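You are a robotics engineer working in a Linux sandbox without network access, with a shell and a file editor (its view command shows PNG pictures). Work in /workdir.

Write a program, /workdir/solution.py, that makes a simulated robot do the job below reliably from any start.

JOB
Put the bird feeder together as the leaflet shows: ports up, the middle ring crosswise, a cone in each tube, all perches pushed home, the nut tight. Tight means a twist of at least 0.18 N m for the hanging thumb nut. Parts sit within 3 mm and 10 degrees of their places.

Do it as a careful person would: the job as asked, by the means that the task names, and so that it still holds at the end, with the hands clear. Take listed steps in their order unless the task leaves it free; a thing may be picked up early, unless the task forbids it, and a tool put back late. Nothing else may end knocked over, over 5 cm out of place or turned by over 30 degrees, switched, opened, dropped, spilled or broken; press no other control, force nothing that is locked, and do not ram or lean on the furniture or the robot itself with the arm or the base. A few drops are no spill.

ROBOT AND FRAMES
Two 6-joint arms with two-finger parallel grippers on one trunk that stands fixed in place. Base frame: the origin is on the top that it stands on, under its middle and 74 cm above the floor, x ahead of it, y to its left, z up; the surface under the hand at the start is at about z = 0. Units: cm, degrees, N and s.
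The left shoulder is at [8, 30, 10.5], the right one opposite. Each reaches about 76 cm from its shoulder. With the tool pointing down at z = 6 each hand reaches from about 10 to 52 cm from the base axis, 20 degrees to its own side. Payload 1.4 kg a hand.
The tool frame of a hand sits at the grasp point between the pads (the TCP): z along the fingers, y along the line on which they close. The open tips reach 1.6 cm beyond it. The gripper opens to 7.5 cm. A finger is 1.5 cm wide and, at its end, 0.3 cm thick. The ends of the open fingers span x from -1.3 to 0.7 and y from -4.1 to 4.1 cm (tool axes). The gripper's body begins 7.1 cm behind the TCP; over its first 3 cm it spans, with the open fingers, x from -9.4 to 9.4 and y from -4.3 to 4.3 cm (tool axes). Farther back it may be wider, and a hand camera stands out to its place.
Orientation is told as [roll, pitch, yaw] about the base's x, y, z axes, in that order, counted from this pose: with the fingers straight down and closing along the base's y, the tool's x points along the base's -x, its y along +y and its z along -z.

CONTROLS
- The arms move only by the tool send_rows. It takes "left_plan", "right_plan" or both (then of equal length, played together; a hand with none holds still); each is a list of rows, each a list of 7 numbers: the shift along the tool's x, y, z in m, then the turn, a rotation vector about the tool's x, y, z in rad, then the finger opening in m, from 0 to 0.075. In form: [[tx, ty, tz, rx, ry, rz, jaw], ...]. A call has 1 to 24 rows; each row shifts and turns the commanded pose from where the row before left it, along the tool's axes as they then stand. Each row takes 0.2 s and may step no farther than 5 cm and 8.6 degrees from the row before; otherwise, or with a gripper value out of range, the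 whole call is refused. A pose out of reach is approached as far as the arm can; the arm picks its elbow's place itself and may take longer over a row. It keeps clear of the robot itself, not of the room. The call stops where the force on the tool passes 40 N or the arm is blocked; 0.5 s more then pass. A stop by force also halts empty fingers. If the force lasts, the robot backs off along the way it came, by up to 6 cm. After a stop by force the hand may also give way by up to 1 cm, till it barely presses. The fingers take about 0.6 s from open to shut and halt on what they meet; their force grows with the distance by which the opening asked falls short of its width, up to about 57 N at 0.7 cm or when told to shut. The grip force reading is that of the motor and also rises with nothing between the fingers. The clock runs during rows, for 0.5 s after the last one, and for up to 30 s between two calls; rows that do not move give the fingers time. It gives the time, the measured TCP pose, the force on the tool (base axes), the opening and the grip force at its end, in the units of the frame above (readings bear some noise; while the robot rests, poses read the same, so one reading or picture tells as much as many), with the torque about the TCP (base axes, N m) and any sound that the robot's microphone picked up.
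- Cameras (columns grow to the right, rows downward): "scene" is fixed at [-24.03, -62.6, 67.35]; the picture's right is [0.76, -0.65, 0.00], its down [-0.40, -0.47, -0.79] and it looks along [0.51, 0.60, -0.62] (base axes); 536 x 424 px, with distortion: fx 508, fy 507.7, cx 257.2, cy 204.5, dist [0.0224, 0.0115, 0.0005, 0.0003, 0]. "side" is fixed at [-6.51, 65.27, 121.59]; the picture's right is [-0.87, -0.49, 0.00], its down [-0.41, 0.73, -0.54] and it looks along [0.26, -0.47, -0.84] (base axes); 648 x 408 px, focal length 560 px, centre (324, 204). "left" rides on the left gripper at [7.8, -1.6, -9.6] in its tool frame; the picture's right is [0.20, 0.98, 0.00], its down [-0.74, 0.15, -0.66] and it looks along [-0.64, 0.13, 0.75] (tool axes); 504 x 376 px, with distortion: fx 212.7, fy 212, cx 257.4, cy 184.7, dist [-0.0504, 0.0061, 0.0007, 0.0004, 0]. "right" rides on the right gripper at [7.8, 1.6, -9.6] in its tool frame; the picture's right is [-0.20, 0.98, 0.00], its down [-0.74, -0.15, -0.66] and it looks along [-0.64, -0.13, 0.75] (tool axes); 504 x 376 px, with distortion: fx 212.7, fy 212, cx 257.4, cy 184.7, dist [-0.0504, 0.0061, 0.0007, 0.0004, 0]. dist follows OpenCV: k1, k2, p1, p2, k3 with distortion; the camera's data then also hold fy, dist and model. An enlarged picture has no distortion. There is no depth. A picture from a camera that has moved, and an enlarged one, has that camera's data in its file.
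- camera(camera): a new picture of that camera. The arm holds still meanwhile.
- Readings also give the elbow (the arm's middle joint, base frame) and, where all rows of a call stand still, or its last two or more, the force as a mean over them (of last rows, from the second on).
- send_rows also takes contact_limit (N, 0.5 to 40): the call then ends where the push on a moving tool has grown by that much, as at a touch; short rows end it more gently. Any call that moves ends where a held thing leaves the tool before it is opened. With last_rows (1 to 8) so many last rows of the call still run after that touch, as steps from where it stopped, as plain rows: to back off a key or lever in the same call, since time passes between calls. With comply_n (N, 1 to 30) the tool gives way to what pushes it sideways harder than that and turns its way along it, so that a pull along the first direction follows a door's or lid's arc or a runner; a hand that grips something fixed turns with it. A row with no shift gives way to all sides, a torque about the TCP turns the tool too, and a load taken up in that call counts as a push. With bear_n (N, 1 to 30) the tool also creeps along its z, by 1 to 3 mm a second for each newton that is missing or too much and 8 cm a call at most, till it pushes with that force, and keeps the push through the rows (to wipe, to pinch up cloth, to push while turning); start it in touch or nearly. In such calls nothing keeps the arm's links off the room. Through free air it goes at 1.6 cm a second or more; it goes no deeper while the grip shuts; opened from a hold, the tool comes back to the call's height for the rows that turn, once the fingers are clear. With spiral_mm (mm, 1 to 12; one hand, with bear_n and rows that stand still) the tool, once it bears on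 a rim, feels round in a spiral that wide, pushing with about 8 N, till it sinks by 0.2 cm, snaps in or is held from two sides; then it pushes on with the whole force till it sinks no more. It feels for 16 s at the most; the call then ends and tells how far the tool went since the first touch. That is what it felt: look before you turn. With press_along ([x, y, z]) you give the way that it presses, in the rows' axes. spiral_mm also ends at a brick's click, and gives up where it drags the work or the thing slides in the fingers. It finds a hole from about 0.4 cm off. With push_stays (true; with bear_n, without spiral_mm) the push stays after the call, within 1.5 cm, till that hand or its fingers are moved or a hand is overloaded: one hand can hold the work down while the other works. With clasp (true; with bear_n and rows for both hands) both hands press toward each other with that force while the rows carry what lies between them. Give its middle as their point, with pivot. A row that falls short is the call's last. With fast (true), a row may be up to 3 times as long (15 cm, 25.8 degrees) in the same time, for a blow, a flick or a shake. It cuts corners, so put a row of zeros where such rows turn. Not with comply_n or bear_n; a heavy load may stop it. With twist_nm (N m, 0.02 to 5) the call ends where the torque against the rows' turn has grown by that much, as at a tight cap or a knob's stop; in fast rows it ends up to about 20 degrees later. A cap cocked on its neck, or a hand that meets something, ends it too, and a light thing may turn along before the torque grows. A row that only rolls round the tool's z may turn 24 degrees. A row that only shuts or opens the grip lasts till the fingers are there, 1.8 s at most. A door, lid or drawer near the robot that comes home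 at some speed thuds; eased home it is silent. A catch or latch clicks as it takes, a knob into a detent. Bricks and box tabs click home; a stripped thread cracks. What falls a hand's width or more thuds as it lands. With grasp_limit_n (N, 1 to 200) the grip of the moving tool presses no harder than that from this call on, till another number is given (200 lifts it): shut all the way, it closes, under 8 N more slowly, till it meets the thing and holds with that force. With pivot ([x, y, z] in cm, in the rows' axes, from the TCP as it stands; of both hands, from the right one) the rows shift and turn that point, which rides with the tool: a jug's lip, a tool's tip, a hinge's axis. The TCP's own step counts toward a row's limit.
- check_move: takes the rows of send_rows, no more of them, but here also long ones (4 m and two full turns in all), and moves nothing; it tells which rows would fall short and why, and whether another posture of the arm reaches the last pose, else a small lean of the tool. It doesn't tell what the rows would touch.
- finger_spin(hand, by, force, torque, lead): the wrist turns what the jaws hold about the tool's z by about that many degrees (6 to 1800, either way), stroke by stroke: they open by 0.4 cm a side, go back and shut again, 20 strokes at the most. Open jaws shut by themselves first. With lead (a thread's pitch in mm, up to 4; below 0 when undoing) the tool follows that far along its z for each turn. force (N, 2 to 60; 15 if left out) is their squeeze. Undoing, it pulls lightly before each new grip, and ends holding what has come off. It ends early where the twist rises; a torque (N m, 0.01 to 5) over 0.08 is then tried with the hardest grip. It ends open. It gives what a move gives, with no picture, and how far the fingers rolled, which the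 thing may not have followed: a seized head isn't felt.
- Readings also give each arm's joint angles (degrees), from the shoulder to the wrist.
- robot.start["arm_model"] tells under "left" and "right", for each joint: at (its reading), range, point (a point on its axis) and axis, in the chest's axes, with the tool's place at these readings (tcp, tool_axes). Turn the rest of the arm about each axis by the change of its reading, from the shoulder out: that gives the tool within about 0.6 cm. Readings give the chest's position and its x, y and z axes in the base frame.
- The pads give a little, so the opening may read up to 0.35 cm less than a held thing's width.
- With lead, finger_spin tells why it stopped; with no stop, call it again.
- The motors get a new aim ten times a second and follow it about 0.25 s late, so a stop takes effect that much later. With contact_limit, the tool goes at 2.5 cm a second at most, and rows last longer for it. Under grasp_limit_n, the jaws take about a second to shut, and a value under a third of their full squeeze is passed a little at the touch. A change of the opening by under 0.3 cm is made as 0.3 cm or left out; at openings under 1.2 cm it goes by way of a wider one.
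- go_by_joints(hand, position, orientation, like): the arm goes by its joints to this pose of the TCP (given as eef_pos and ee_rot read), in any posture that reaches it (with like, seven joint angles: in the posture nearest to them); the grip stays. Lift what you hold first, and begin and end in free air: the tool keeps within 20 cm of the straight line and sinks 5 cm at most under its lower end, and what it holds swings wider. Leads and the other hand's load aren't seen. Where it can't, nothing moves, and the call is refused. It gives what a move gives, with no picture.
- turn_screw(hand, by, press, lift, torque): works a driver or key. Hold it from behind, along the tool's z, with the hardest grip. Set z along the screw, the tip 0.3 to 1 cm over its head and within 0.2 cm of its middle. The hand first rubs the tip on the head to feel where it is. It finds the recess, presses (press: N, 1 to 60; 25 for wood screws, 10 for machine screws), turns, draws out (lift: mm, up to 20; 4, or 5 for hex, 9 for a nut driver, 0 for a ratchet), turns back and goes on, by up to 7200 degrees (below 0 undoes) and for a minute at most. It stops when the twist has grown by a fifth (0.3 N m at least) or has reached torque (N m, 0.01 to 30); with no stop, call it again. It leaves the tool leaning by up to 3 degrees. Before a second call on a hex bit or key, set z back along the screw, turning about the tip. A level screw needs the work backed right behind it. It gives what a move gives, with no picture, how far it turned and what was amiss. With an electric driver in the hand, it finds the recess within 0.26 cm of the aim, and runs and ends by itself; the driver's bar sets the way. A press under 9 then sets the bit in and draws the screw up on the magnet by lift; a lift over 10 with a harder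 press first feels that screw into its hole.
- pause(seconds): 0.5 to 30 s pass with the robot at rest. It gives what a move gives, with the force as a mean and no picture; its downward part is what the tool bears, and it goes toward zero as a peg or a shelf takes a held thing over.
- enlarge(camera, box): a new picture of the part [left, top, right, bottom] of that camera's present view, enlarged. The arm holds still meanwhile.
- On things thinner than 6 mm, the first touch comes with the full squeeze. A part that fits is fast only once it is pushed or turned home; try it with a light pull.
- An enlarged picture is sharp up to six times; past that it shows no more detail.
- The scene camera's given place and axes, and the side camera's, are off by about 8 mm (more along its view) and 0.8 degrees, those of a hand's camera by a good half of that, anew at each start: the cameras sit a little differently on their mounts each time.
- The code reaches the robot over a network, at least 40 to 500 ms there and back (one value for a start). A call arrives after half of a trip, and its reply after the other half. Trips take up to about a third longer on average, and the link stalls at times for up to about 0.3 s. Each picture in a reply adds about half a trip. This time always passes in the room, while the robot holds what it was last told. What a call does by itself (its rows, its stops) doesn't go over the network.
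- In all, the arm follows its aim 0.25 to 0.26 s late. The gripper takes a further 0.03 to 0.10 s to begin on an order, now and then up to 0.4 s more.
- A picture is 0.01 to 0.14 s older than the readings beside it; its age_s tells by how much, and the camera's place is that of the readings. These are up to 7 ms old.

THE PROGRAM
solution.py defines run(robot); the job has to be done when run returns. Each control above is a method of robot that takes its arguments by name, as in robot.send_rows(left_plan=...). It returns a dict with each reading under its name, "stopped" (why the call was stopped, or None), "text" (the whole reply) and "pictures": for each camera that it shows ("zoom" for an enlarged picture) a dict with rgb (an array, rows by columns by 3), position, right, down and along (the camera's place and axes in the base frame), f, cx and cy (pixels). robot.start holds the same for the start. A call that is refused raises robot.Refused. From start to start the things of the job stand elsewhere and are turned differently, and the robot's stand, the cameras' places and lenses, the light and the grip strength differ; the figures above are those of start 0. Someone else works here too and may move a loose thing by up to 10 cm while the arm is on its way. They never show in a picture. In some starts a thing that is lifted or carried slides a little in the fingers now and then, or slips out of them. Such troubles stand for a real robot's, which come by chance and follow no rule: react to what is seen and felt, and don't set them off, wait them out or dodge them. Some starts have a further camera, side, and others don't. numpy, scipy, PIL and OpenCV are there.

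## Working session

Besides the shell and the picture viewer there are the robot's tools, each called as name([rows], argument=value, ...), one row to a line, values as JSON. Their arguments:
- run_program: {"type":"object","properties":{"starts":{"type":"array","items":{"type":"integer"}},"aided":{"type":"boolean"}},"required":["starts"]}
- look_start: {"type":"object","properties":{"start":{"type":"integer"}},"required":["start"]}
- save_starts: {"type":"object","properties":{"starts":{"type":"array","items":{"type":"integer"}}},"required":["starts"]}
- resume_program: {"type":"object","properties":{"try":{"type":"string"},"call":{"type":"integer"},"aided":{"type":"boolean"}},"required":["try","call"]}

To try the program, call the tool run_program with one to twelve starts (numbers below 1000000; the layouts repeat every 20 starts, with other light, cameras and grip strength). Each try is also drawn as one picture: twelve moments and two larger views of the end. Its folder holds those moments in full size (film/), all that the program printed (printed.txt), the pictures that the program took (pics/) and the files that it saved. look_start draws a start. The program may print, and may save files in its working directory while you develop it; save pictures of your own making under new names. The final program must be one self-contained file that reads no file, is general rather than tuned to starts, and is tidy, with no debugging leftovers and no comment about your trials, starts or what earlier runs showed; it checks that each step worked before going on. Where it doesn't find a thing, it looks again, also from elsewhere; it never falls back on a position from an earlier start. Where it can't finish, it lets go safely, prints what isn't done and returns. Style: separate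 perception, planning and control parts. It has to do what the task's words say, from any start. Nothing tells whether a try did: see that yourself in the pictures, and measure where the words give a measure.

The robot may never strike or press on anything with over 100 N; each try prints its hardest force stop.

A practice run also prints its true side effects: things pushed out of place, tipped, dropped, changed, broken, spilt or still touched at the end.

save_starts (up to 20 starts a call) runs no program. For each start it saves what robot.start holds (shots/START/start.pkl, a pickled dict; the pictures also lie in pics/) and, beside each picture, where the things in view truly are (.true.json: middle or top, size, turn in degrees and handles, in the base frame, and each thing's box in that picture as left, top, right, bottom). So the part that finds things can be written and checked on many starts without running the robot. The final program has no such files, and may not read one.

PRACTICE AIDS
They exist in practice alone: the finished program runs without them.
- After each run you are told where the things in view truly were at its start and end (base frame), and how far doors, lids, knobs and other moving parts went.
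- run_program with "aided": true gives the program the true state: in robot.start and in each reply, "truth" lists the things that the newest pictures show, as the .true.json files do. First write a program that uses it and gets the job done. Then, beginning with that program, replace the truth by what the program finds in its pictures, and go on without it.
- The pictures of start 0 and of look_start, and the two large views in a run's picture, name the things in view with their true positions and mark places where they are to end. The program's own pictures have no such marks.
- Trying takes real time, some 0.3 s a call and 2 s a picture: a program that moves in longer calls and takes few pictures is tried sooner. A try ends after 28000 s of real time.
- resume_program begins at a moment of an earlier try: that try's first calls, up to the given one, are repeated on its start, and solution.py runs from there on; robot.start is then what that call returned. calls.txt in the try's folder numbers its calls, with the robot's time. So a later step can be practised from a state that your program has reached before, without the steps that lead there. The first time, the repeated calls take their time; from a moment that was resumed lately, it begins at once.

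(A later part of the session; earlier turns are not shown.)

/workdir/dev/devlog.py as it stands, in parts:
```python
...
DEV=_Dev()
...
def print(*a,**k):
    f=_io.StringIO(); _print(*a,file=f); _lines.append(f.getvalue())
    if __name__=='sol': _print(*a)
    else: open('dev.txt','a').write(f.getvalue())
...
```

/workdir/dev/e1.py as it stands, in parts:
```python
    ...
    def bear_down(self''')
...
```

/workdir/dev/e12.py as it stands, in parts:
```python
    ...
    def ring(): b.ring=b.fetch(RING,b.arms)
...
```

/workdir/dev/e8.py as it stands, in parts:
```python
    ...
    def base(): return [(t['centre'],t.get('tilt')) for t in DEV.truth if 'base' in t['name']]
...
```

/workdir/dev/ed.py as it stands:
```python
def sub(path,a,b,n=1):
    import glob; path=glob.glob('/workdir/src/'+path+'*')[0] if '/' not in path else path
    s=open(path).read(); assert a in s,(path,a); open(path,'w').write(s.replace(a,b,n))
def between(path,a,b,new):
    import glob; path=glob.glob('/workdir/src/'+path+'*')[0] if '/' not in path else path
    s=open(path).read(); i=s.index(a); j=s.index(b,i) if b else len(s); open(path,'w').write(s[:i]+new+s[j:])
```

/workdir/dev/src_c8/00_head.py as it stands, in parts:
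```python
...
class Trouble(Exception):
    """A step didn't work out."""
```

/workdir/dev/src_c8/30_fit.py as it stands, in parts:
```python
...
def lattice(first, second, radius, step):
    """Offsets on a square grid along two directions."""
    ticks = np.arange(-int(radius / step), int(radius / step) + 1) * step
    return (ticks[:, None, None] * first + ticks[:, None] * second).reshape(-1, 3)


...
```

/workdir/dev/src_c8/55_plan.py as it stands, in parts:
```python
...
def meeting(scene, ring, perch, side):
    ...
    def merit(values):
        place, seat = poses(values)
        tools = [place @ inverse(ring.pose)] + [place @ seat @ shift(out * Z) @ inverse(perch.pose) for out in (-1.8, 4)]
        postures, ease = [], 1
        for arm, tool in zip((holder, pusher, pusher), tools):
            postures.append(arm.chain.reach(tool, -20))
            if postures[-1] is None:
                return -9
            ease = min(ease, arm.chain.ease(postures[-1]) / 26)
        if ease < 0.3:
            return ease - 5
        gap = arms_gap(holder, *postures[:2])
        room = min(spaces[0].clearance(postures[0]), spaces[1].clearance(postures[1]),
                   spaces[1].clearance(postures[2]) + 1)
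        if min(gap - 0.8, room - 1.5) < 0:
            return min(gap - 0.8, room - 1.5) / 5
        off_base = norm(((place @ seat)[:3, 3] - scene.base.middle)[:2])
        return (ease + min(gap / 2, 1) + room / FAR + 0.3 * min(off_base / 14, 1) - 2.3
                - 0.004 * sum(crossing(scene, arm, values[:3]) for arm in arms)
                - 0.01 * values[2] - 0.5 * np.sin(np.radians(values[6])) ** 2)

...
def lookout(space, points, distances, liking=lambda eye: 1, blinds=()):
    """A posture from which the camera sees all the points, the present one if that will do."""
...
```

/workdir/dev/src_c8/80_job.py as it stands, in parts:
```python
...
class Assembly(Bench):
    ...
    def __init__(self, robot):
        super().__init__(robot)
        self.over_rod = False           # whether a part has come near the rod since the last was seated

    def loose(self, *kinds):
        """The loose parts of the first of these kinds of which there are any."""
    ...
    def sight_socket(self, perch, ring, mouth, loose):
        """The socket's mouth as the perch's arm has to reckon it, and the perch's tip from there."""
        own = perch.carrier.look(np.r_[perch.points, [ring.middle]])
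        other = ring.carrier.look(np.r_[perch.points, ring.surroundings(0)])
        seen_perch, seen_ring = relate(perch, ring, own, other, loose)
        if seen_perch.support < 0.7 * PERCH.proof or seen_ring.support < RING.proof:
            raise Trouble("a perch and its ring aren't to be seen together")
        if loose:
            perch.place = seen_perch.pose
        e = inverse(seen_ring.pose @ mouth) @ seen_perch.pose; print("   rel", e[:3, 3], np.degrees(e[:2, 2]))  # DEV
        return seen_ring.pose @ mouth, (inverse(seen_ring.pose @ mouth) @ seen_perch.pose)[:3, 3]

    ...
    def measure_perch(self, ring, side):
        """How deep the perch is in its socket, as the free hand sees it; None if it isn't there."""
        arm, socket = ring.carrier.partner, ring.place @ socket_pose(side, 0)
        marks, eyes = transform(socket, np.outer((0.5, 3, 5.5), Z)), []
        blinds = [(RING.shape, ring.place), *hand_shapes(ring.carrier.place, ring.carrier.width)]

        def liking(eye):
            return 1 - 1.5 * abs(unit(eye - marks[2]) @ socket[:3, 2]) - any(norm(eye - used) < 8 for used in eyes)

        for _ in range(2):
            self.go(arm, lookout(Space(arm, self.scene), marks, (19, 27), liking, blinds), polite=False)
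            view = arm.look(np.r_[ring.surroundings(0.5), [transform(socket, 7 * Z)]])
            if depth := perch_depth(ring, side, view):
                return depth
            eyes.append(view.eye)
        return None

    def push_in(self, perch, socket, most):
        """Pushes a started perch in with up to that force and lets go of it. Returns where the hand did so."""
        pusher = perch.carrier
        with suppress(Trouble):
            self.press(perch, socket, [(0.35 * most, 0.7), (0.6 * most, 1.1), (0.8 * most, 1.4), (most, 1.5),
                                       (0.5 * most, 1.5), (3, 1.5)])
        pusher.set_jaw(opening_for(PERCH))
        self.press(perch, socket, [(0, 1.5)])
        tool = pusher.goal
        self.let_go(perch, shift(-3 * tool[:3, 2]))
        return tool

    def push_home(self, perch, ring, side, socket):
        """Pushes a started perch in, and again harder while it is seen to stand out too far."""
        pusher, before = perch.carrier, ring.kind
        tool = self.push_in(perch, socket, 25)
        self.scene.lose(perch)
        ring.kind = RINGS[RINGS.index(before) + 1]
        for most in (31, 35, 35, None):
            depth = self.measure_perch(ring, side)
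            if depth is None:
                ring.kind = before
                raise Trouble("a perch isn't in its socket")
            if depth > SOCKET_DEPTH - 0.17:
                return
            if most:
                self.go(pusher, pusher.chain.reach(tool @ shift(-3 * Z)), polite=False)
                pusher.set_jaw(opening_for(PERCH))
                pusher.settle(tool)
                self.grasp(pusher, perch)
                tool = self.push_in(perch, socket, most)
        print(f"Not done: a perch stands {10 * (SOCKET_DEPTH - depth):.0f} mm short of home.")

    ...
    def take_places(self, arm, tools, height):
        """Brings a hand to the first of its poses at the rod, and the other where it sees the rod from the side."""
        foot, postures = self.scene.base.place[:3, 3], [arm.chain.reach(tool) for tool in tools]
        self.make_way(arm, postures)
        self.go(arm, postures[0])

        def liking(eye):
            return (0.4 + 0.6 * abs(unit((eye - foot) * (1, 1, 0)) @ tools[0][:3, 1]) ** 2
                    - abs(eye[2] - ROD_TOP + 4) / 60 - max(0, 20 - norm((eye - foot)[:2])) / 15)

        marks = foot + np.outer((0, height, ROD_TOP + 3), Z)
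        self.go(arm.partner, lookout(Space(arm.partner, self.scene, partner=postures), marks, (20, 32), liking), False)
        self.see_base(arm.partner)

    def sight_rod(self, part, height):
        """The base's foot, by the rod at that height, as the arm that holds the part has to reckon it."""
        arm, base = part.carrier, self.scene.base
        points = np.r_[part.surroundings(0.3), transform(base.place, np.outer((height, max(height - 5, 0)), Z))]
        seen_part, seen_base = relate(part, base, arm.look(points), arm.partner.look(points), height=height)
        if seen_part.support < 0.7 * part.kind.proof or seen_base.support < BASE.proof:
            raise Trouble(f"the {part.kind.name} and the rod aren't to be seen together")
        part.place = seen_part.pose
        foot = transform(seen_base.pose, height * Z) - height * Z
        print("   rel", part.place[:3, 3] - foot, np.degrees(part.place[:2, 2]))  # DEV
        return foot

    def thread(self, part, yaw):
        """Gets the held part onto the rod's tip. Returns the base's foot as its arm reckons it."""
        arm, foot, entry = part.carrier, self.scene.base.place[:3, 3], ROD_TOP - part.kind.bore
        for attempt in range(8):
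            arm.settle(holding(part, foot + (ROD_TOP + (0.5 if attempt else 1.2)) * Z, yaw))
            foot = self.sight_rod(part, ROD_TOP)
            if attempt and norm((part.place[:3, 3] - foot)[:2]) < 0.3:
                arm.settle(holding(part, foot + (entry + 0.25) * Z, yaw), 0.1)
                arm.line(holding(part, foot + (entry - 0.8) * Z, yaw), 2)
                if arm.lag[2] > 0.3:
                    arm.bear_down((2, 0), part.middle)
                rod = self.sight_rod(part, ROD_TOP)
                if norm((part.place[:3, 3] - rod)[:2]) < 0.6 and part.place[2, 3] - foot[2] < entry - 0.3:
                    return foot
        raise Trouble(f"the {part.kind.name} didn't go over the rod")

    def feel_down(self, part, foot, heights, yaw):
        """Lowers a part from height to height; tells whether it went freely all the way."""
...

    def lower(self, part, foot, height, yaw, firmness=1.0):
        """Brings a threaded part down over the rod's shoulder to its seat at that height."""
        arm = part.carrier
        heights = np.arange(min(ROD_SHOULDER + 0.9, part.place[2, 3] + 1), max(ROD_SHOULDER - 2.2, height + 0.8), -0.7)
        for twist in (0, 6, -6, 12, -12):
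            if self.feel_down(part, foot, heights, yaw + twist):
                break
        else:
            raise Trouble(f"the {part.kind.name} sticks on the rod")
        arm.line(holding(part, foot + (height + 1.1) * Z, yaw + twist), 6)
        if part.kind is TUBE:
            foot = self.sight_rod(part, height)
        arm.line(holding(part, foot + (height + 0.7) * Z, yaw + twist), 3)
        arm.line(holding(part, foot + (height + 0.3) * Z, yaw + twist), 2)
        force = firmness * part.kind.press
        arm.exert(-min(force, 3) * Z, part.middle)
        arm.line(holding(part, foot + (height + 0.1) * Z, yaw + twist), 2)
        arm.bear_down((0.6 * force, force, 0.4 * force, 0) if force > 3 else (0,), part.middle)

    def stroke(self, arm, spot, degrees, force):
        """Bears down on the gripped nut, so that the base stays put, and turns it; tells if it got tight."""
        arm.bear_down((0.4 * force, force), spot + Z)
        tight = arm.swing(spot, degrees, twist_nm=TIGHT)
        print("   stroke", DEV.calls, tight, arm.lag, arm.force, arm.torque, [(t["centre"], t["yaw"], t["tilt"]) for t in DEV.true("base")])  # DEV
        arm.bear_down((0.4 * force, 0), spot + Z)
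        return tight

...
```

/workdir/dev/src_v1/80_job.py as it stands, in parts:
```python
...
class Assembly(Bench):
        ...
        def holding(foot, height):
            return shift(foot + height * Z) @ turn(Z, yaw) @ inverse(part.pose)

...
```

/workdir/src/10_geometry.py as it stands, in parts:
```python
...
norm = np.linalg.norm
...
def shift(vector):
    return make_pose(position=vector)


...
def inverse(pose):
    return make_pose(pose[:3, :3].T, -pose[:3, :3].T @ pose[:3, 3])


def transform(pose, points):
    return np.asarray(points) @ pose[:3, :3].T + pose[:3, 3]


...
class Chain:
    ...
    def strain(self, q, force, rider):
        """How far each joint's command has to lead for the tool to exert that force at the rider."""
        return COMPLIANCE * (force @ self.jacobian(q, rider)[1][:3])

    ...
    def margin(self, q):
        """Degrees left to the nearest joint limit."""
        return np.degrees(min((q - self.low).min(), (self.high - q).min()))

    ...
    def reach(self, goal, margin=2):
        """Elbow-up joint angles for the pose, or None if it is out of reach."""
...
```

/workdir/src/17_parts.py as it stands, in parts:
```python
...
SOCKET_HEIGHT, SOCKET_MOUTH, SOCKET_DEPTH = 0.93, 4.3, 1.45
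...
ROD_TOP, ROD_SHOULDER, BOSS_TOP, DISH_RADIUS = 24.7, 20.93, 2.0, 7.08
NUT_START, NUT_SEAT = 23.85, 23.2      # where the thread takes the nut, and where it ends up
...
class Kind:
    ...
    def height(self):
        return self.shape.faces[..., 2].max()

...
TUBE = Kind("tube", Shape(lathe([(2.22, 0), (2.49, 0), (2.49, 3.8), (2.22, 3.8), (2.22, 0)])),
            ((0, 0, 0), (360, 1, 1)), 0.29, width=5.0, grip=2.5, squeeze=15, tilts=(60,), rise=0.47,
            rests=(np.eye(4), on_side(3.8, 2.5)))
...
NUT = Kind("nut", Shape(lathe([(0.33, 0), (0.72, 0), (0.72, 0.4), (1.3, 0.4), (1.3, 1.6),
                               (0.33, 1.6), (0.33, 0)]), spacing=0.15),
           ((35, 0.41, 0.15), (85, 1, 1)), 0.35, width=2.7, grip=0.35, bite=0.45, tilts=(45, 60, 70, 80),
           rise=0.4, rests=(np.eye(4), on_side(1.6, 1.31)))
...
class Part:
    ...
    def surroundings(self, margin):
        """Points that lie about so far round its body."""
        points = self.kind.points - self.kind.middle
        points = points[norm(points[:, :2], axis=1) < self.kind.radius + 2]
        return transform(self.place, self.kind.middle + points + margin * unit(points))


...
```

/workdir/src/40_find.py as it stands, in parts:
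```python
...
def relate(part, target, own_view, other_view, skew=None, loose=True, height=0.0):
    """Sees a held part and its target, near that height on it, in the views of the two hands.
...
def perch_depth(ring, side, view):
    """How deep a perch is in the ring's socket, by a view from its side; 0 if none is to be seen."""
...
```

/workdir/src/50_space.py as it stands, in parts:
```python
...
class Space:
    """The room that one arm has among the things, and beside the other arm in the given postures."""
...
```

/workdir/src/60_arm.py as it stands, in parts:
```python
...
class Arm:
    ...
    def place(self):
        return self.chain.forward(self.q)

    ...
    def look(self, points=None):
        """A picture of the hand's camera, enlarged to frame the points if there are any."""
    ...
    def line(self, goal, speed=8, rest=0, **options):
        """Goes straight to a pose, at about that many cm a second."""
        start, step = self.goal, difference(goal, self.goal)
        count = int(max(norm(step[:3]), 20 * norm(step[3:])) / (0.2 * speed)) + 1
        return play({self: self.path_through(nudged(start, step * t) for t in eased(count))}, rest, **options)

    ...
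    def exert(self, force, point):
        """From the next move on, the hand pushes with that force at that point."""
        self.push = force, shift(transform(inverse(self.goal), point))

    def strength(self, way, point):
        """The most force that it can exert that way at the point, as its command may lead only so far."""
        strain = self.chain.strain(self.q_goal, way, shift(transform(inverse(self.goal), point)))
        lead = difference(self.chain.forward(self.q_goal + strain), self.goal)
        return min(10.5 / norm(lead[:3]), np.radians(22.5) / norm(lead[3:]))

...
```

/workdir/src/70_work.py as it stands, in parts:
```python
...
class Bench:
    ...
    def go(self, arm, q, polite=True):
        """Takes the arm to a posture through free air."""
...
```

```bash
cd /workdir; cat src/00_head.py src/10_geometry.py src/17_parts.py; cat dev/main.py dev/devlog.py dev/build.sh dev/res.sh
```

```text
"""Assembles the bird feeder with two arms. Lengths are in cm, poses are 4 x 4 matrices."""
import copy
import itertools
from collections import Counter
from contextlib import contextmanager, suppress
from dataclasses import dataclass, field, replace
from functools import cached_property

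import cv2
import numpy as np
from scipy.spatial import ConvexHull, cKDTree
from scipy.spatial.distance import cdist
from scipy.spatial.transform import Rotation


class Trouble(Exception):
    """A step didn't work out."""


# ======================================================================================
# Geometry and kinematics
# ======================================================================================

X, Y, Z = np.eye(3)
FINGERS_DOWN = np.diag([-1.0, 1.0, -1.0, 1.0])
JOINTS = [0, 1, 3, 4, 5, 6]         # the six real joints among the seven readings
UPRIGHT_ARM = np.radians([0, 0, 90, 90, 90, 0])
HAND_WEIGHT_AT = (-4, 0, -14)
SAG_PER_CM = np.array([0, 0.01, 0.017, 0.03, 0.075, 0])
norm = np.linalg.norm


def unit(v):
    return v / np.maximum(norm(v, axis=-1, keepdims=True), 1e-12)


def rotation(vector):
    return cv2.Rodrigues(np.asarray(vector, float))[0]


def rotation_vector(matrix):
    return Rotation.from_matrix(matrix).as_rotvec()


def make_pose(matrix=np.eye(3), position=(0, 0, 0)):
    pose = np.eye(4)
    pose[:3, :3], pose[:3, 3] = matrix, position
    return pose


def shift(vector):
    return make_pose(position=vector)


def turn(axis, degrees):
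    return make_pose(rotation(np.radians(degrees) * axis))


def inverse(pose):
    return make_pose(pose[:3, :3].T, -pose[:3, :3].T @ pose[:3, 3])


def transform(pose, points):
    return np.asarray(points) @ pose[:3, :3].T + pose[:3, 3]


def nudged(pose, step):
    """The pose shifted by step[:3] and turned about its own origin by step[3:] (outer axes)."""
    return make_pose(rotation(step[3:]) @ pose[:3, :3], pose[:3, 3] + step[:3])


def difference(goal, pose):
    """The step that nudges pose to goal."""
    return np.r_[goal[:3, 3] - pose[:3, 3], rotation_vector(goal[:3, :3] @ pose[:3, :3].T)]


def orthonormal(columns):
    u, _, v = np.linalg.svd(np.transpose(columns))
    return u @ v


def heading(vector):
    return np.degrees(np.arctan2(vector[1], vector[0]))


def direction(degrees):
    return turn(Z, degrees)[:3, 0]


def wrapped(degrees, period=360):
    return (degrees + period / 2) % period - period / 2


def angle_between(a, b):
    return np.degrees(np.arccos(np.clip(unit(a) @ unit(b), -1, 1)))


def hand_pose(position, azimuth, tilt):
    """A tool that closes level and leans from straight down toward the azimuth."""
    return shift(position) @ turn(Z, azimuth) @ turn(Y, -tilt) @ FINGERS_DOWN


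class Chain:
    """Kinematics of one arm, kept for its upper arm upright and its fingers straight down."""

    def __init__(self, model, chest):
        self.zero = np.radians(model["at"])[JOINTS]
        self.low, self.high = np.radians(model["range"])[JOINTS].T
        self.points = np.array(model["point"])[JOINTS] + chest
        self.axes = unit(np.array(model["axis"])[JOINTS])
        self.tool = make_pose(orthonormal(model["tool_axes"]), np.array(model["tcp"]) + chest)
        self.tool, self.points, self.axes = self.links(UPRIGHT_ARM)
        self.zero = UPRIGHT_ARM

    def move(self, change):
        """Stands the whole arm elsewhere."""
        self.points, self.tool = transform(change, self.points), change @ self.tool
        self.axes = self.axes @ change[:3, :3].T

    def links(self, q):
        """The tool's pose, a point on each joint's axis, and those axes."""
        matrix, origin = np.eye(3), np.zeros(3)
        points, axes = np.empty((2, 6, 3))
        for i, angle in enumerate(q - self.zero):
            points[i], axes[i] = matrix @ self.points[i] + origin, matrix @ self.axes[i]
            matrix = matrix @ rotation(self.axes[i] * angle)
            origin = points[i] - matrix @ self.points[i]
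        return make_pose(matrix, origin) @ self.tool, points, axes

    def forward(self, q):
        return self.links(q)[0]

    def jacobian(self, q, rider=np.eye(4)):
        """The pose of a frame that rides on the tool, and how each joint nudges it."""
        pose, points, axes = self.links(q)
        pose = pose @ rider
        return pose, np.vstack([np.cross(axes, pose[:3, 3] - points).T, axes.T])

    def sag(self, q):
        """How far the hand's weight bends each joint beyond its motor."""
        levers = -self.jacobian(q, shift(HAND_WEIGHT_AT))[1][2]
        return np.radians(SAG_PER_CM * levers)

    def strain(self, q, force, rider):
        """How far each joint's command has to lead for the tool to exert that force at the rider."""
        return COMPLIANCE * (force @ self.jacobian(q, rider)[1][:3])

    def solve(self, goal, seed):
        """Joint angles near the seed that give the pose, limits aside; None if there are none."""
        q, scale = np.array(seed, float), np.array([0.05, 0.05, 0.05, 1, 1, 1])
        for _ in range(25):
            pose, jacobian = self.jacobian(q)
            error, jacobian = difference(goal, pose) * scale, jacobian * scale[:, None]
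            if norm(error) < 2e-5:
                return q
            step = np.linalg.solve(jacobian.T @ jacobian + 1e-4 * np.eye(6), jacobian.T @ error)
            q += step * min(1, 0.6 / np.abs(step).max())
        return None

    def margin(self, q):
        """Degrees left to the nearest joint limit."""
        return np.degrees(min((q - self.low).min(), (self.high - q).min()))

    def ease(self, q):
        """The same, where a tightly folded elbow counts as a limit too."""
        return min(self.margin(q), np.degrees(q[2]) - 22)

    def reach(self, goal, margin=2):
        """Elbow-up joint angles for the pose, or None if it is out of reach."""
        foot, shoulder, elbow, wrist, cross, _ = self.points
        drop = wrist[2] - cross[2]
        centre = transform(goal @ inverse(self.tool), wrist - drop * Z) - foot
        swing = turn(Z, heading(centre))[:3, :3]
        bend = swing.T @ goal[:3, :3] @ self.tool[:3, :3].T
        pitch = np.arctan2(bend[0, 2], bend[2, 2])
        roll, spin = np.arcsin(np.clip(-bend[1, 2], -1, 1)), np.arctan2(bend[1, 0], bend[1, 1])
        span = centre @ swing + drop * rotation(pitch * Y)[:, 2] + foot - shoulder
        span, upper, fore = (complex(v[2], v[0]) for v in (span, elbow - shoulder, wrist - elbow))
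        cosine = (abs(span) ** 2 + abs(upper) ** 2 - abs(fore) ** 2) / (2 * abs(span * upper))
        if abs(cosine) > 0.99:
            return None
        lean = np.angle(span / upper) - np.arccos(cosine)
        slope = np.angle((span - upper * np.exp(1j * lean)) / fore)
        angles = [np.radians(heading(centre)), lean, slope - lean, pitch - slope, roll, spin]
        q = self.zero + np.sum(self.axes * [Z, Y, Y, Y, X, Z], 1) * angles
        return self.solve(goal, q) if self.margin(q) >= margin else None


# ======================================================================================
# The parts of the kit and the hand
# ======================================================================================

SOCKET_HEIGHT, SOCKET_MOUTH, SOCKET_DEPTH = 0.93, 4.3, 1.45
PERCH_LENGTH = 6.4
ROD_TOP, ROD_SHOULDER, BOSS_TOP, DISH_RADIUS = 24.7, 20.93, 2.0, 7.08
NUT_START, NUT_SEAT = 23.85, 23.2      # where the thread takes the nut, and where it ends up
RECESS = 0.6                            # how deep a tube sits in a ring
TRAY_FLOOR, TRAY_RIM = 0.4, 1.0
OPEN = 7.5


@dataclass(eq=False)
class Kind:
    """A sort of part. Its frame has z along its axis and the origin in the middle of its foot."""
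    name: str
    shape: Shape
    colour: tuple                       # least and most (hue, saturation, value)
    proof: float                        # the share of its edges that has to show for it to be there
    width: float = 0.0                  # where the fingers take it
    grip: float = 0.0                   # height of the finger tips over its foot
    bite: float = 0.0                   # how far they reach past its axis
    squeeze: float = 25                 # N
    tilts: tuple = (57.5,)              # of the hand that brings it down the rod
    bore: float = 0.0                   # height over its foot at which its hole begins
    press: float = 1.5                  # N with which it is set on its seat
    rise: float = 0.2                   # how high over its seat it may stand when it is let go
    period: int = 1                     # turned by so many degrees about its axis, it looks the same
    rests: tuple = (np.eye(4),)         # the ways in which it may lie on a level, the usual one first

    @property
    def height(self):
        return self.shape.faces[..., 2].max()

    @property
    def radius(self):
        return self.shape.faces[..., 1].max()

    @property
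    def middle(self):
        return self.height / 2 * Z

    @property
    def span(self):
        return max(self.radius, self.height / 2)

    @cached_property
    def points(self):
        return np.r_[self.shape.sample(int(2 * self.shape.areas.sum())), self.shape.marks[::12]]

    def joined(self, other, pose, **changes):
        """What it becomes with another part fitted in that pose."""
        return replace(self, shape=self.shape.joined(other.shape, pose), **changes)


def ring_shape():
    ring = Shape(lathe([(2.64, 0), (2.85, 0), (2.85, 3), (2.64, 3), (2.64, 2.4), (2.2, 2.4),
                        (2.2, 0.6), (2.64, 0.6), (2.64, 0)]),
                 square_bar([(0.44, 0.6), (0.79, 0.6), (0.79, 2.4), (0.44, 2.4), (0.44, 0.6)]))
    side = Shape(square_bar([(0.67, 2.7), (0.67, 4.27), (0, 4.27)]) - SOCKET_HEIGHT * X, spacing=0.06)
    side = side.joined(Shape(lathe([(0.42, 4.28), (0, 4.28)], 20) - SOCKET_HEIGHT * X,
                             lathe([(1, 2.92), (0, 2.92)], 20) * [0.47, 0.77, 1] - 2.27 * X))
    return ring.joined(side, turn(Y, 90)).joined(side, turn(Z, 180) @ turn(Y, 90))


def socket_pose(side, depth):
    """A perch that is so deep in a ring's socket (side 0 or 180), in the ring's frame."""
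    return turn(Z, side) @ shift((SOCKET_MOUTH - depth, 0, SOCKET_HEIGHT)) @ turn(Y, 90)


def on_side(length, height, lean=90):
    """The pose of a part that lies on its side with its middle so high over the origin."""
    return shift(height * Z) @ turn(Y, lean) @ shift(-length / 2 * Z)


GREEN = (115, 0.26, 0.05), (179, 1, 0.62)
BASE = Kind("base", Shape(
    lathe([(0, 0), (6.5, 0), (DISH_RADIUS, 1.6), (6.77, 1.6), (6.27, 0.4), (2.84, 0.4),
           (2.84, BOSS_TOP), (2.5, BOSS_TOP), (2.5, 2.47), (0, 2.47)], 40),
    square_bar([(0.38, 2.47), (0.38, ROD_SHOULDER), (0.2, 21.72)]), spacing=0.2).joined(Shape(
        lathe([(0.29, 21.3), (0.29, 24.56), (0.18, ROD_TOP), (0, ROD_TOP)], 16), spacing=0.07)),
    GREEN, 0.3, period=90)
PERCH = Kind("perch", Shape(lathe([(0, 0), (0.29, 0), (0.4, 0.11), (0.4, PERCH_LENGTH - 0.11),
                                   (0.29, PERCH_LENGTH), (0, PERCH_LENGTH)], 16)),
             ((20, 0.1, 0.48), (70, 0.6, 1)), 0.58, width=0.8, squeeze=200,
             rests=(on_side(PERCH_LENGTH, 1.6), on_side(PERCH_LENGTH, 0.4)))
PERCH_END = Shape(lathe([(0.4, PERCH_LENGTH - 0.4), (0.4, PERCH_LENGTH - 0.11), (0.29, PERCH_LENGTH),
                         (0, PERCH_LENGTH)], 16), spacing=0.04)
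PERCH_FLANKS = PERCH.shape.only(np.abs(PERCH.shape.marks[:, 2] - PERCH_LENGTH + 0.8) < 0.65)
PERCH_STUB = PERCH.shape.only(PERCH.shape.marks[:, 2] > SOCKET_DEPTH + 0.2)
RING = Kind("ring", ring_shape(), ((80, 0.2, 0.05), GREEN[1]), 0.33, width=5.7, grip=1.95,
            bore=RECESS, press=12, period=180)
HALF_RING = RING.joined(PERCH, socket_pose(180, SOCKET_DEPTH), period=360)
FULL_RING = HALF_RING.joined(PERCH, socket_pose(0, SOCKET_DEPTH), period=180)
RINGS = (RING, HALF_RING, FULL_RING)    # with no perch, with one, with both
CONE = Kind("cone", Shape(lathe([(0.61, 0), (1.5, 0), (1.5, 0.22), (0.94, 1.1), (0.94, 2.6),
                                 (0.61, 2.6), (0.61, 0)])),
            ((42, 0.44, 0.45), (68, 1, 1)), 0.45, width=1.9, grip=1.85, squeeze=20,
            rests=(np.eye(4), on_side(2.6, 1.22, 103)))
TUBE = Kind("tube", Shape(lathe([(2.22, 0), (2.49, 0), (2.49, 3.8), (2.22, 3.8), (2.22, 0)])),
            ((0, 0, 0), (360, 1, 1)), 0.29, width=5.0, grip=2.5, squeeze=15, tilts=(60,), rise=0.47,
            rests=(np.eye(4), on_side(3.8, 2.5)))
ROOF = Kind("roof", Shape(lathe([(0.6, RECESS), (2.64, RECESS), (2.64, 0), (6.26, 0), (6.26, 0.2), (1.2, 2),
                                 (1.2, 3.6), (0.6, 3.6), (0.6, RECESS)], 40), spacing=0.3),
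            ((3, 0.38, 0.2), (27, 1, 1)), 0.45, width=2.4, grip=2.3, squeeze=30, tilts=(40, 47, 54),
            bore=RECESS, press=14, rise=0.47)
WASHER = Kind("washer", Shape(lathe([(0.35, 0), (1.08, 0), (1.1, 0.02), (1.1, 0.78), (1.08, 0.8), (0.35, 0.8),
                                     (0.35, 0)], 24), spacing=0.1),
              ((0, 0, 0), (360, 0.4, 0.33)), 0.45, width=2.15, grip=0.15, squeeze=12, tilts=(38, 45), rise=0.6)
NUT = Kind("nut", Shape(lathe([(0.33, 0), (0.72, 0), (0.72, 0.4), (1.3, 0.4), (1.3, 1.6),
                               (0.33, 1.6), (0.33, 0)]), spacing=0.15),
           ((35, 0.41, 0.15), (85, 1, 1)), 0.35, width=2.7, grip=0.35, bite=0.45, tilts=(45, 60, 70, 80),
           rise=0.4, rests=(np.eye(4), on_side(1.6, 1.31)))
LOOP = Shape(loft([[((0.88 + 0.13 * np.cos(b)) * np.cos(a), 0.13 * np.sin(b), 2.17 + (1.08 + 0.13 * np.cos(b)) * np.sin(a))
                    for b in np.radians(range(0, 360, 36))] for a in np.radians(range(-20, 201, 20))]))

# All loose parts, the plainest to see first.
KIT = [ROOF] + 3 * [RING] + 3 * [CONE] + 6 * [PERCH] + [NUT, WASHER] + 3 * [TUBE]

# The leaflet: what goes on the rod, the height of its foot there, and how it is turned.
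LEAFLET = [step for tier in range(3) for step in ((FULL_RING, 2.0 + 5.6 * tier, 90 * tier),
                                                  (CONE, 4.4 + 5.6 * tier, 0),
                                                  (TUBE, 4.4 + 5.6 * tier, 0))]
LEAFLET += [(ROOF, 18.8, 0), (WASHER, 22.4, 0), (NUT, NUT_START, 0)]


def pieces_of(kind):
    """The parts of the kit that such a thing is made of."""
    return [RING] + RINGS.index(kind) * [PERCH] if kind in RINGS else [kind]


@dataclass(eq=False)
class Part:
    kind: Kind
    pose: np.ndarray                    # in the room, or in the hand that carries it
    carrier: object = None
    origin: np.ndarray = None           # where it was last picked up,
    taken_by: np.ndarray = None         # and where the hand was then

    @property
    def place(self):
        return self.pose if self.carrier is None else self.carrier.place @ self.pose

    @place.setter
    def place(self, place):
        self.pose = place if self.carrier is None else inverse(self.carrier.place) @ place

    @property
    def middle(self):
        return transform(self.place, self.kind.middle)

    @property
    def points(self):
        return transform(self.place, self.kind.points)

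    @property
    def rest(self):
        """The way in which it lay when it was picked up."""
        return min(self.kind.rests, key=lambda rest: abs(rest[2, 2] - self.origin[2, 2]))

    def reset_in_hand(self):
        """Takes it to sit as it was grasped, midway between the fingers."""
        pose = inverse(self.taken_by) @ self.origin
        self.pose = shift(-transform(pose, self.kind.middle)[1] * Y) @ pose

    def surroundings(self, margin):
        """Points that lie about so far round its body."""
        points = self.kind.points - self.kind.middle
        points = points[norm(points[:, :2], axis=1) < self.kind.radius + 2]
        return transform(self.place, self.kind.middle + points + margin * unit(points))


class Scene:
    """What is known of the room."""

    def __init__(self, arms, base):
        self.arms, self.base = arms, base
        self.parts = [base]
        self.mounted = []               # the parts on the rod, with their seats in the base's frame
        self.unchecked = None           # one more, that has been left there and not been looked at yet
        self.rise = 0.0                 # how high the top tube stands over its seat, with all that is on it
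        self.forks = []                 # the poses of the pairs of forks in which perches lie or lay
        self.trays = []                 # the corners of each, anticlockwise
        self.leaflet = None             # points on its board, once that is found
        self.fixtures = None            # points on all that stands about and is no part

    @property
    def lost(self):
        """How many parts of each kind there are whose places aren't known."""
        return Counter(KIT) - Counter(piece for part in self.mounted + self.parts for piece in pieces_of(part.kind))

    def lose(self, part):
        self.parts = [other for other in self.parts if other is not part]

    def pile(self, kind, seat, rise):
        """Notes a part on the rod, which is seen so high over its seat. The base's shape takes it in."""
        self.mounted, self.unchecked, stack = self.mounted + [Part(kind, seat)], None, BASE
        self.rise = self.rise if kind is NUT else np.clip(rise, 0, 0.33)
        top_ring = max(part.pose[2, 3] for part in self.mounted if part.kind is FULL_RING)
        for part in self.mounted:
            raised = part.kind in (TUBE, ROOF, WASHER) and part.pose[2, 3] > top_ring
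            stack = stack.joined(part.kind, shift(raised * self.rise * Z) @ part.pose, period=180)
        self.base.kind = stack

    def held_by(self, arm):
        return next((part for part in self.parts if part.carrier is arm), None)

    def inside_trays(self, points):
        """How far each point is inside a tray's outline."""
        depth = np.full(len(points), -99.0)
        for corners in self.trays:
            inward = unit(np.roll(corners, -1, 0) - corners)[:, ::-1] * [-1, 1]
            depth = np.maximum(depth, (points[:, :2] @ inward.T - np.sum(corners * inward, 1)).min(1))
        return depth

    def level(self, points):
        return TRAY_FLOOR * (self.inside_trays(points) > 0)

    def rested(self, kind, pose):
        """The nearest pose in which such a part lies still."""
        middle = transform(pose, kind.middle)
        spot, options = middle * (1, 1, 0) + self.level(middle[None]) * Z, []
        for rest in kind.rests:
            along = 0 if abs(rest[2, 2]) > 0.99 else 2
            options.append(shift(spot) @ turn(Z, heading(pose[:3, along]) - heading(rest[:3, along])) @ rest)
        return min(options, key=lambda option: norm(option[:3, 2:] - pose[:3, 2:]))

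    def note_fixtures(self):
        """Gathers points on the leaflet, on the trays' rims and on the perches' forks."""
        rims = [np.linspace((*a, TRAY_RIM - 0.1), (*b, TRAY_RIM - 0.1), 60)
                for corners in self.trays for a, b in zip(corners, np.roll(corners, 1, 0))]
        filled = [shift(part.middle) @ turn(Z, heading(part.place[:3, 2]))
                  for part in self.parts if part.kind is PERCH and part.middle[2] > 1.5]
        self.forks = filled + [old for old in self.forks if all(norm((old - new)[:3, 3]) > 2 for new in filled)]
        prongs = list(itertools.product((-2.6, -2.2, 2.2, 2.6), (-0.65, 0.65), (-0.9, -0.1)))
        self.fixtures = np.concatenate([self.leaflet] + rims + [transform(pose, prongs) for pose in self.forks])

    def vacant(self, point, room):
        """Whether the point is that far from all known parts, and not under the leaflet."""
        for part in self.parts:
            x, y, z = transform(inverse(part.place), point) - part.kind.middle
            outside = max(np.hypot(x, y) - part.kind.radius, abs(z) - part.kind.height / 2)
            if min(outside, norm(part.points - point, axis=1).min() - 0.5) < room:
                return False
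        return norm((self.leaflet - point)[:, :2], axis=1).min() > room + 1.5


FINGER = blocks([(-9.5, 0.6, 0.53, 2.39, -6.15), (-9.5, 0.6, 0.45, 2.39, -5.0),
                 (-5.25, 0.6, 0.33, 1.66, -3.15), (-3.15, 0.58, 0.18, 0.8, -1.0),
                 (-0.68, 0.56, 0.0, 0.34, 1.58)])
FINGERS = {1: Shape(FINGER, spacing=0.15), -1: Shape(FINGER[:, ::-1] * [1, -1, 1], spacing=0.15)}
FINGER_TIPS = 1.3 * Z
FINGER_GREY = 64
PALM_EDGE = np.array([-9.4, 0, -6.2])
PALM = Shape(blocks([(-4.4, -4.4, 0, 0, -20), (-7.3, -1.5, -2.9, 2.9, -20), (-9.4, 0.7, -4.3, 4.3, -9),
                     (-9.4, 0.7, -4.3, 4.3, -6.2), (-4.4, -4.4, 0, 0, -6.2)]))


def hand_shapes(tool, opening):
    """The (shape, pose) that make up a hand."""
    return [(finger, tool @ shift(side * opening / 2 * Y)) for side, finger in FINGERS.items()] + [
        (PALM, tool)]

def probe(b):
    arm,spot,yaws,tilt=DEV.nut; tool=grasp_of(NUT,yaws[len(yaws)//3],tilt,spot)
    b.go(arm,arm.chain.reach(tool@shift(-5*Z))); arm.settle(tool); arm.set_jaw(0,grasp_limit_n=40); arm.bear_down((5,12),spot+Z)
    for k in range(14):
        print('   probe',2*k,round(heading(arm.place[:3,2]),1),arm.force,arm.torque,[(t["centre"],t["yaw"],t["tilt"]) for t in DEV.true("base")]); arm.swing(spot,-2)
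    arm.bear_down((5,0),spot+Z); arm.set_jaw(opening_for(NUT)); arm.line(arm.goal@shift(-5*Z))
def main(robot):
    global ATTEMPTS
    b=DEV.restore(robot); again=b is not None and getattr(b,'label','').startswith('trouble')
    if b is None: b=Assembly(robot); b.step=0
    steps=[(b.survey,),(b.square_up,)]+[(b.mount,*s) for s in LEAFLET]+[(b.tighten,)]
    if again and b.surveyed: b.persist(lambda:(b.free_hands(),b.square_up()))
    try:
        while b.step<min(len(steps),globals().get('LAST',99)):
            ATTEMPTS=2 if b.step==14 else 5
            b.persist(*steps[b.step]); b.step+=1; DEV.check(b,'step%d'%b.step)
        if b.step==15 and int(abs(b.arms[0].offsets[0])*1e6)%2: probe(b)
    except Trouble as t: print('!! GAVE UP',t)
    b.withdraw(); print('END step',b.step)

import pickle as _pk, time as _time, io as _io, base64 as _b64, zlib as _zl, traceback as _tb
class _Dev:
    def __init__(s): s.views=[]; s.moves=[]; s.tag=''; s.truth=None; s.calls=0; s.t0=_time.time(); s.reply=None; s.fits=[]; s.notes=[]; s.checks={}; s.arms=[]
    def view(s,arm,view,reply):
        s.calls+=1; view.h=arm.name if arm else 'fixed'; view.tag=s.tag; view.call=s.calls; view.truth=s.truth=reply.get('truth')
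        view.hands=[(a.place,a.width) for a in ((arm,arm.partner) if arm else ())]
        view.index=len(s.views); s.views.append({k:(cv2.imencode('.png',v)[1] if k=='rgb' else v) for k,v in view.__dict__.items() if k not in('blinds','edges','grain','hsv','free') and not k.startswith('_')})
    def move(s,arm,plan,options,reply):
        s.calls+=1; s.truth=reply.get('truth'); s.reply=reply
        s.moves.append(dict(call=s.calls,h=arm.name,tag=s.tag,opt=options,aim=arm.aim,told=arm.told,q=arm.q,q_goal=arm.q_goal,pose=arm.place,goal=arm.goal,d={k:v for k,v in reply.items() if k!='pictures'}))
        extra=[l for l in reply['text'].split('\n') if not l.startswith(('left_','right_','chest','time_s','left joints allow','right joints allow','stops so far'))]
        if extra: print('   [%d]'%s.calls,arm.name,' | '.join(extra)[:200])
    def fit(s,guesses,views,marks):
        rec=dict(tag=s.tag,call=s.calls,poses=[g.pose for g in guesses],support=[g.support for g in guesses],views=[])
        for j,v in enumerate(views):
            px=[];su=[]
            for i,g in enumerate(guesses):
                m=marks[i*len(views)+j]
                if len(m)>2:
                    _,p,n,ga=project_marks(g.shape,g.pose,m,v); px.append(p); su.append(nearest_edges(v,p,n,np.hypot(.02*norm(ga,axis=1),.9))[1])
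            rec['views'].append((getattr(v,'index',None),v.pose,np.concatenate(px).astype(np.float32) if px else np.zeros((0,2)),np.concatenate(su).astype(np.float16) if px else np.zeros(0)))
        s.fits.append(rec)
    def true(s,word):
        return [t for t in s.truth or [] if word in t['name']]
    def check(s,job,label):
        job.label=label; G=globals(); names={id(v):k for k,v in G.items() if isinstance(v,(Kind,Shape)) or (isinstance(v,type) and v.__module__==Kind.__module__)}
        class P(_pk.Pickler):
            def persistent_id(p,o): return 'robot' if o is job.robot else names.get(id(o))
        for v in [a.lens for a in job.arms]+list(job.fixed.values()): v.rgb=v.rgb*0; v.__dict__.pop('hsv',0)
        f=_io.BytesIO(); P(f).dump(job); s.checks[s.calls]=(label,_b64.b64encode(_zl.compress(f.getvalue())).decode()); s.tag=label
        print('== call',s.calls,label,'t=%.0f'%(s.reply['time_s'] if s.reply else 0),'real',round(_time.time()-s.t0))
    def restore(s,robot):
        G=globals()
        if 'STATE' not in G: return None
        class U(_pk.Unpickler):
            def persistent_load(u,k): return robot if k=='robot' else G[k]
        job=U(_io.BytesIO(_zl.decompress(_b64.b64decode(STATE[1])))).load(); s.arms=job.arms; s.calls=STATE[0]
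        for a in job.arms: a.__dict__.setdefault("push",NO_PUSH)
        return job
    def save(s,job=None):
        arms=[dict(name=a.name,offsets=a.offsets,camera=a.camera,mount=a.mount,chain=a.chain.__dict__,motors=a.motors.__dict__) for a in s.arms]
        _pk.dump(dict(views=s.views,moves=s.moves,arms=arms,fits=s.fits,notes=s.notes,checks=s.checks),open('log.pkl','wb')); print('real',round(_time.time()-s.t0),'cpu',round(_time.process_time()),'calls',s.calls,'pics',len(s.views))
DEV=_Dev()
_print=print; _lines=[]
def print(*a,**k):
    f=_io.StringIO(); _print(*a,file=f); _lines.append(f.getvalue())
    if __name__=='sol': _print(*a)
    else: open('dev.txt','a').write(f.getvalue())
np.set_printoptions(precision=2,suppress=True,linewidth=200)
def run(robot):
    try: main(robot)
    except Exception: print(_tb.format_exc())
    DEV.save(); _print(''.join([l for l in _lines if l.startswith('==')][-1:]+[l[:110].strip()+'\n' for l in _lines if l.startswith('!!')][-4:]),''.join(_lines)[-160:])
#!/bin/bash
# build.sh [experiment.py]: development build with logging
cd /workdir; cat src/*.py dev/devlog.py $@ > solution.py; python3 -m py_compile solution.py; date
#!/bin/bash
# res.sh RUN CALL [exp]
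cd /workdir; dev/build.sh ${3:-dev/main.py}; python3 dev/state.py $1 $2
```

```bash
cd /workdir/dev; cat ed.py; cat > e20.py <<'EOF'
from ed import *
sub('10','''SAG_PER_CM = np.array([0, 0.01, 0.017, 0.03, 0.075, 0])
''','''SAG_PER_CM = np.array([0, 0.01, 0.017, 0.03, 0.075, 0])
COMPLIANCE = 0.01 / np.array([350, 380, 380, 20, 20, 20])       # radians for each N cm
''')
# --- sighting
sub('80','''        self.over_rod = False           # whether a part has come near the rod since the last was seated
''','''        self.over_rod = False           # whether a part has come near the rod since the last was seated
        self.skew = None                # how the two arms' reckonings differed when they last looked together
''')
sub('80','seen_perch, seen_ring = relate(perch, ring, own, other, loose)','seen_perch, seen_ring, self.skew = relate(perch, ring, own, other, None if loose else self.skew, loose)')
sub('80','def sight_rod(self, part, height):','def sight_rod(self, part, height, skew=None):')
sub('80','''        seen_part, seen_base = relate(part, base, arm.look(points), arm.partner.look(points), height=height)
''','''        own, other = arm.look(points), arm.partner.look(points)
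        seen_part, seen_base, self.skew = relate(part, base, own, other, skew, height=height)
''')
sub('80','''        arm, foot, entry = part.carrier, self.scene.base.place[:3, 3], ROD_TOP - part.kind.bore
''','''        arm, foot, entry = part.carrier, self.scene.base.place[:3, 3], ROD_TOP - part.kind.bore
        trial = NUT_START + 0.3 if part.kind is NUT else entry - 0.8    # from there it comes off freely
''')
sub('80','arm.line(holding(part, foot + (entry - 0.8) * Z, yaw), 2)','arm.line(holding(part, foot + trial * Z, yaw), 2)')
sub('80','rod = self.sight_rod(part, ROD_TOP)','rod = self.sight_rod(part, ROD_TOP, self.skew)')
# --- perch
sub('80','''as the free hand sees it; None if it isn't there."""''','''as the free hand sees it; 0 if it isn't there."""''')
sub('80','marks, eyes = transform(socket, np.outer((0.5, 3, 5.5), Z)), []','marks, eyes, depth = transform(socket, np.outer((0.5, 3, 5.5), Z)), [], 0')
sub('80','''        for _ in range(2):
            self.go(arm, lookout(Space(arm, self.scene), marks, (19, 27), liking, blinds), polite=False)
            view = arm.look(np.r_[ring.surroundings(0.5), [transform(socket, 7 * Z)]])
            if depth := perch_depth(ring, side, view):
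                return depth
            eyes.append(view.eye)
        return None
''','''        while len(eyes) < 2 and depth < PERCH_HOME:
            self.go(arm, lookout(Space(arm, self.scene), marks, (19, 27), liking, blinds), polite=False)
            view = arm.look(np.r_[ring.surroundings(0.5), [transform(socket, 7 * Z)]])
            depth = max(depth, perch_depth(ring, side, view))
            eyes.append(view.eye)
        return depth
''')
sub('80','''            if depth is None:
''','''            if not depth:
''')
sub('80','if depth > SOCKET_DEPTH - 0.17:','if depth >= PERCH_HOME:')
sub('80','''        pusher = perch.carrier
        with suppress(Trouble):
''','''        pusher = perch.carrier
        most = min(most, *(arm.strength(socket[:3, 2], socket[:3, 3]) for arm in self.arms))
        print("   most", round(most, 1))  # DEV
        with suppress(Trouble):
''')
sub('80','tool = self.push_in(perch, socket, 25)','tool = self.push_in(perch, socket, PERCH_PUSH)')
sub('17','''PERCH_LENGTH = 6.4
''','''PERCH_LENGTH = 6.4
PERCH_HOME = SOCKET_DEPTH - 0.17        # a perch that is seen this deep is home
PERCH_PUSH = 25                         # N
''')
sub('55','''        tools = [place @ inverse(ring.pose)] + [place @ seat @ shift(out * Z) @ inverse(perch.pose) for out in (-1.8, 4)]
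        postures, ease = [], 1
        for arm, tool in zip((holder, pusher, pusher), tools):
            postures.append(arm.chain.reach(tool, -20))
            if postures[-1] is None:
                return -9
            ease = min(ease, arm.chain.ease(postures[-1]) / 26)
''','''        socket, postures, ease = place @ seat, [], 1
        tools = [place @ inverse(ring.pose)] + [socket @ shift(out * Z) @ inverse(perch.pose) for out in (-1.8, 4)]
        for arm, tool, push in zip((holder, pusher, pusher), tools, (PERCH_PUSH, -PERCH_PUSH, 0)):
            q = arm.chain.reach(tool, -20)
            if q is None:
                return -9
            strained = q + arm.chain.strain(q, push * socket[:3, 2], inverse(tool) @ socket)
            ease = min(ease, arm.chain.ease(q) / 26, (arm.chain.margin(strained) + 6) / 26)
            postures.append(q)
''')
sub('55','off_base = norm(((place @ seat)[:3, 3] - scene.base.middle)[:2])','off_base = norm((socket[:3, 3] - scene.base.middle)[:2])')
# --- observer
sub('80','''        marks = foot + np.outer((0, height, ROD_TOP + 3), Z)
''','''        marks = foot + np.r_[np.linspace(0 * Z, (ROD_TOP + 3) * Z, 12), ROD_TOP * Z + lattice(X, Y, 1.5, 1.5)]
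''')
# --- lower
between('80','    def lower(self','    def stroke(self','''    def lower(self, part, foot, height, yaw, firmness=1.0):
        """Brings a threaded part down over the rod's shoulder to its seat at that height."""
        arm, start, force = part.carrier, part.place[2, 3] - foot[2], firmness * part.kind.press
        heights = np.arange(min(ROD_SHOULDER + 0.9, start), max(ROD_SHOULDER - 2.2, height + 0.8), -0.7)
        for twist in (0, 6, -6, 12, -12):
            if self.feel_down(part, foot, heights, yaw + twist):
                break
        else:
            raise Trouble(f"the {part.kind.name} sticks on the rod")

        def sink(rise, speed):
            arm.line(holding(part, foot + min(height + rise, start) * Z, yaw + twist), speed)

        sink(1.1, 6)
        if part.kind is TUBE:
            foot = self.sight_rod(part, height)
        sink(0.7, 3)
        sink(0.3, 2)
        arm.exert(-min(force, 3) * Z, part.middle)
        sink(0.1, 2)
        arm.bear_down((0.6 * force, force, 0.4 * force, 0) if force > 3 else (0,), part.middle)

''')
EOF
PYTHONPATH=. python3 e20.py; sed -n '/def stroke/,/def leave/p' ../src/80_job.py | head -5; grep -n "def lattice" -A8 ../src/*.py
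```

```text
def sub(path,a,b,n=1):
    import glob; path=glob.glob('/workdir/src/'+path+'*')[0] if '/' not in path else path
    s=open(path).read(); assert a in s,(path,a); open(path,'w').write(s.replace(a,b,n))
def between(path,a,b,new):
    import glob; path=glob.glob('/workdir/src/'+path+'*')[0] if '/' not in path else path
    s=open(path).read(); i=s.index(a); j=s.index(b,i) if b else len(s); open(path,'w').write(s[:i]+new+s[j:])
    def stroke(self, arm, spot, degrees, force):
        """Bears down on the gripped nut, so that the base stays put, and turns it; tells if it got tight."""
        arm.bear_down((0.4 * force, force), spot + Z)
        tight = arm.swing(spot, degrees, twist_nm=TIGHT)
        print("   stroke", DEV.calls, tight, arm.lag, arm.force, arm.torque, [(t["centre"], t["yaw"], t["tilt"]) for t in DEV.true("base")])  # DEV
../src/30_fit.py:120:def lattice(first, second, radius, step):
../src/30_fit.py-121-    """Offsets on a square grid along two directions."""
../src/30_fit.py-122-    ticks = np.arange(-int(radius / step), int(radius / step) + 1) * step
../src/30_fit.py-123-    return (ticks[:, None, None] * first + ticks[:, None] * second).reshape(-1, 3)
../src/30_fit.py-124-
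../src/30_fit.py-125-
../src/30_fit.py-126-def slab(radius, step):
../src/30_fit.py-127-    """Offsets on three level grids, close over each other."""
../src/30_fit.py-128-    return np.concatenate([lattice(X, Y, radius, step) + height * Z for height in (-0.24, 0, 0.24)])
```

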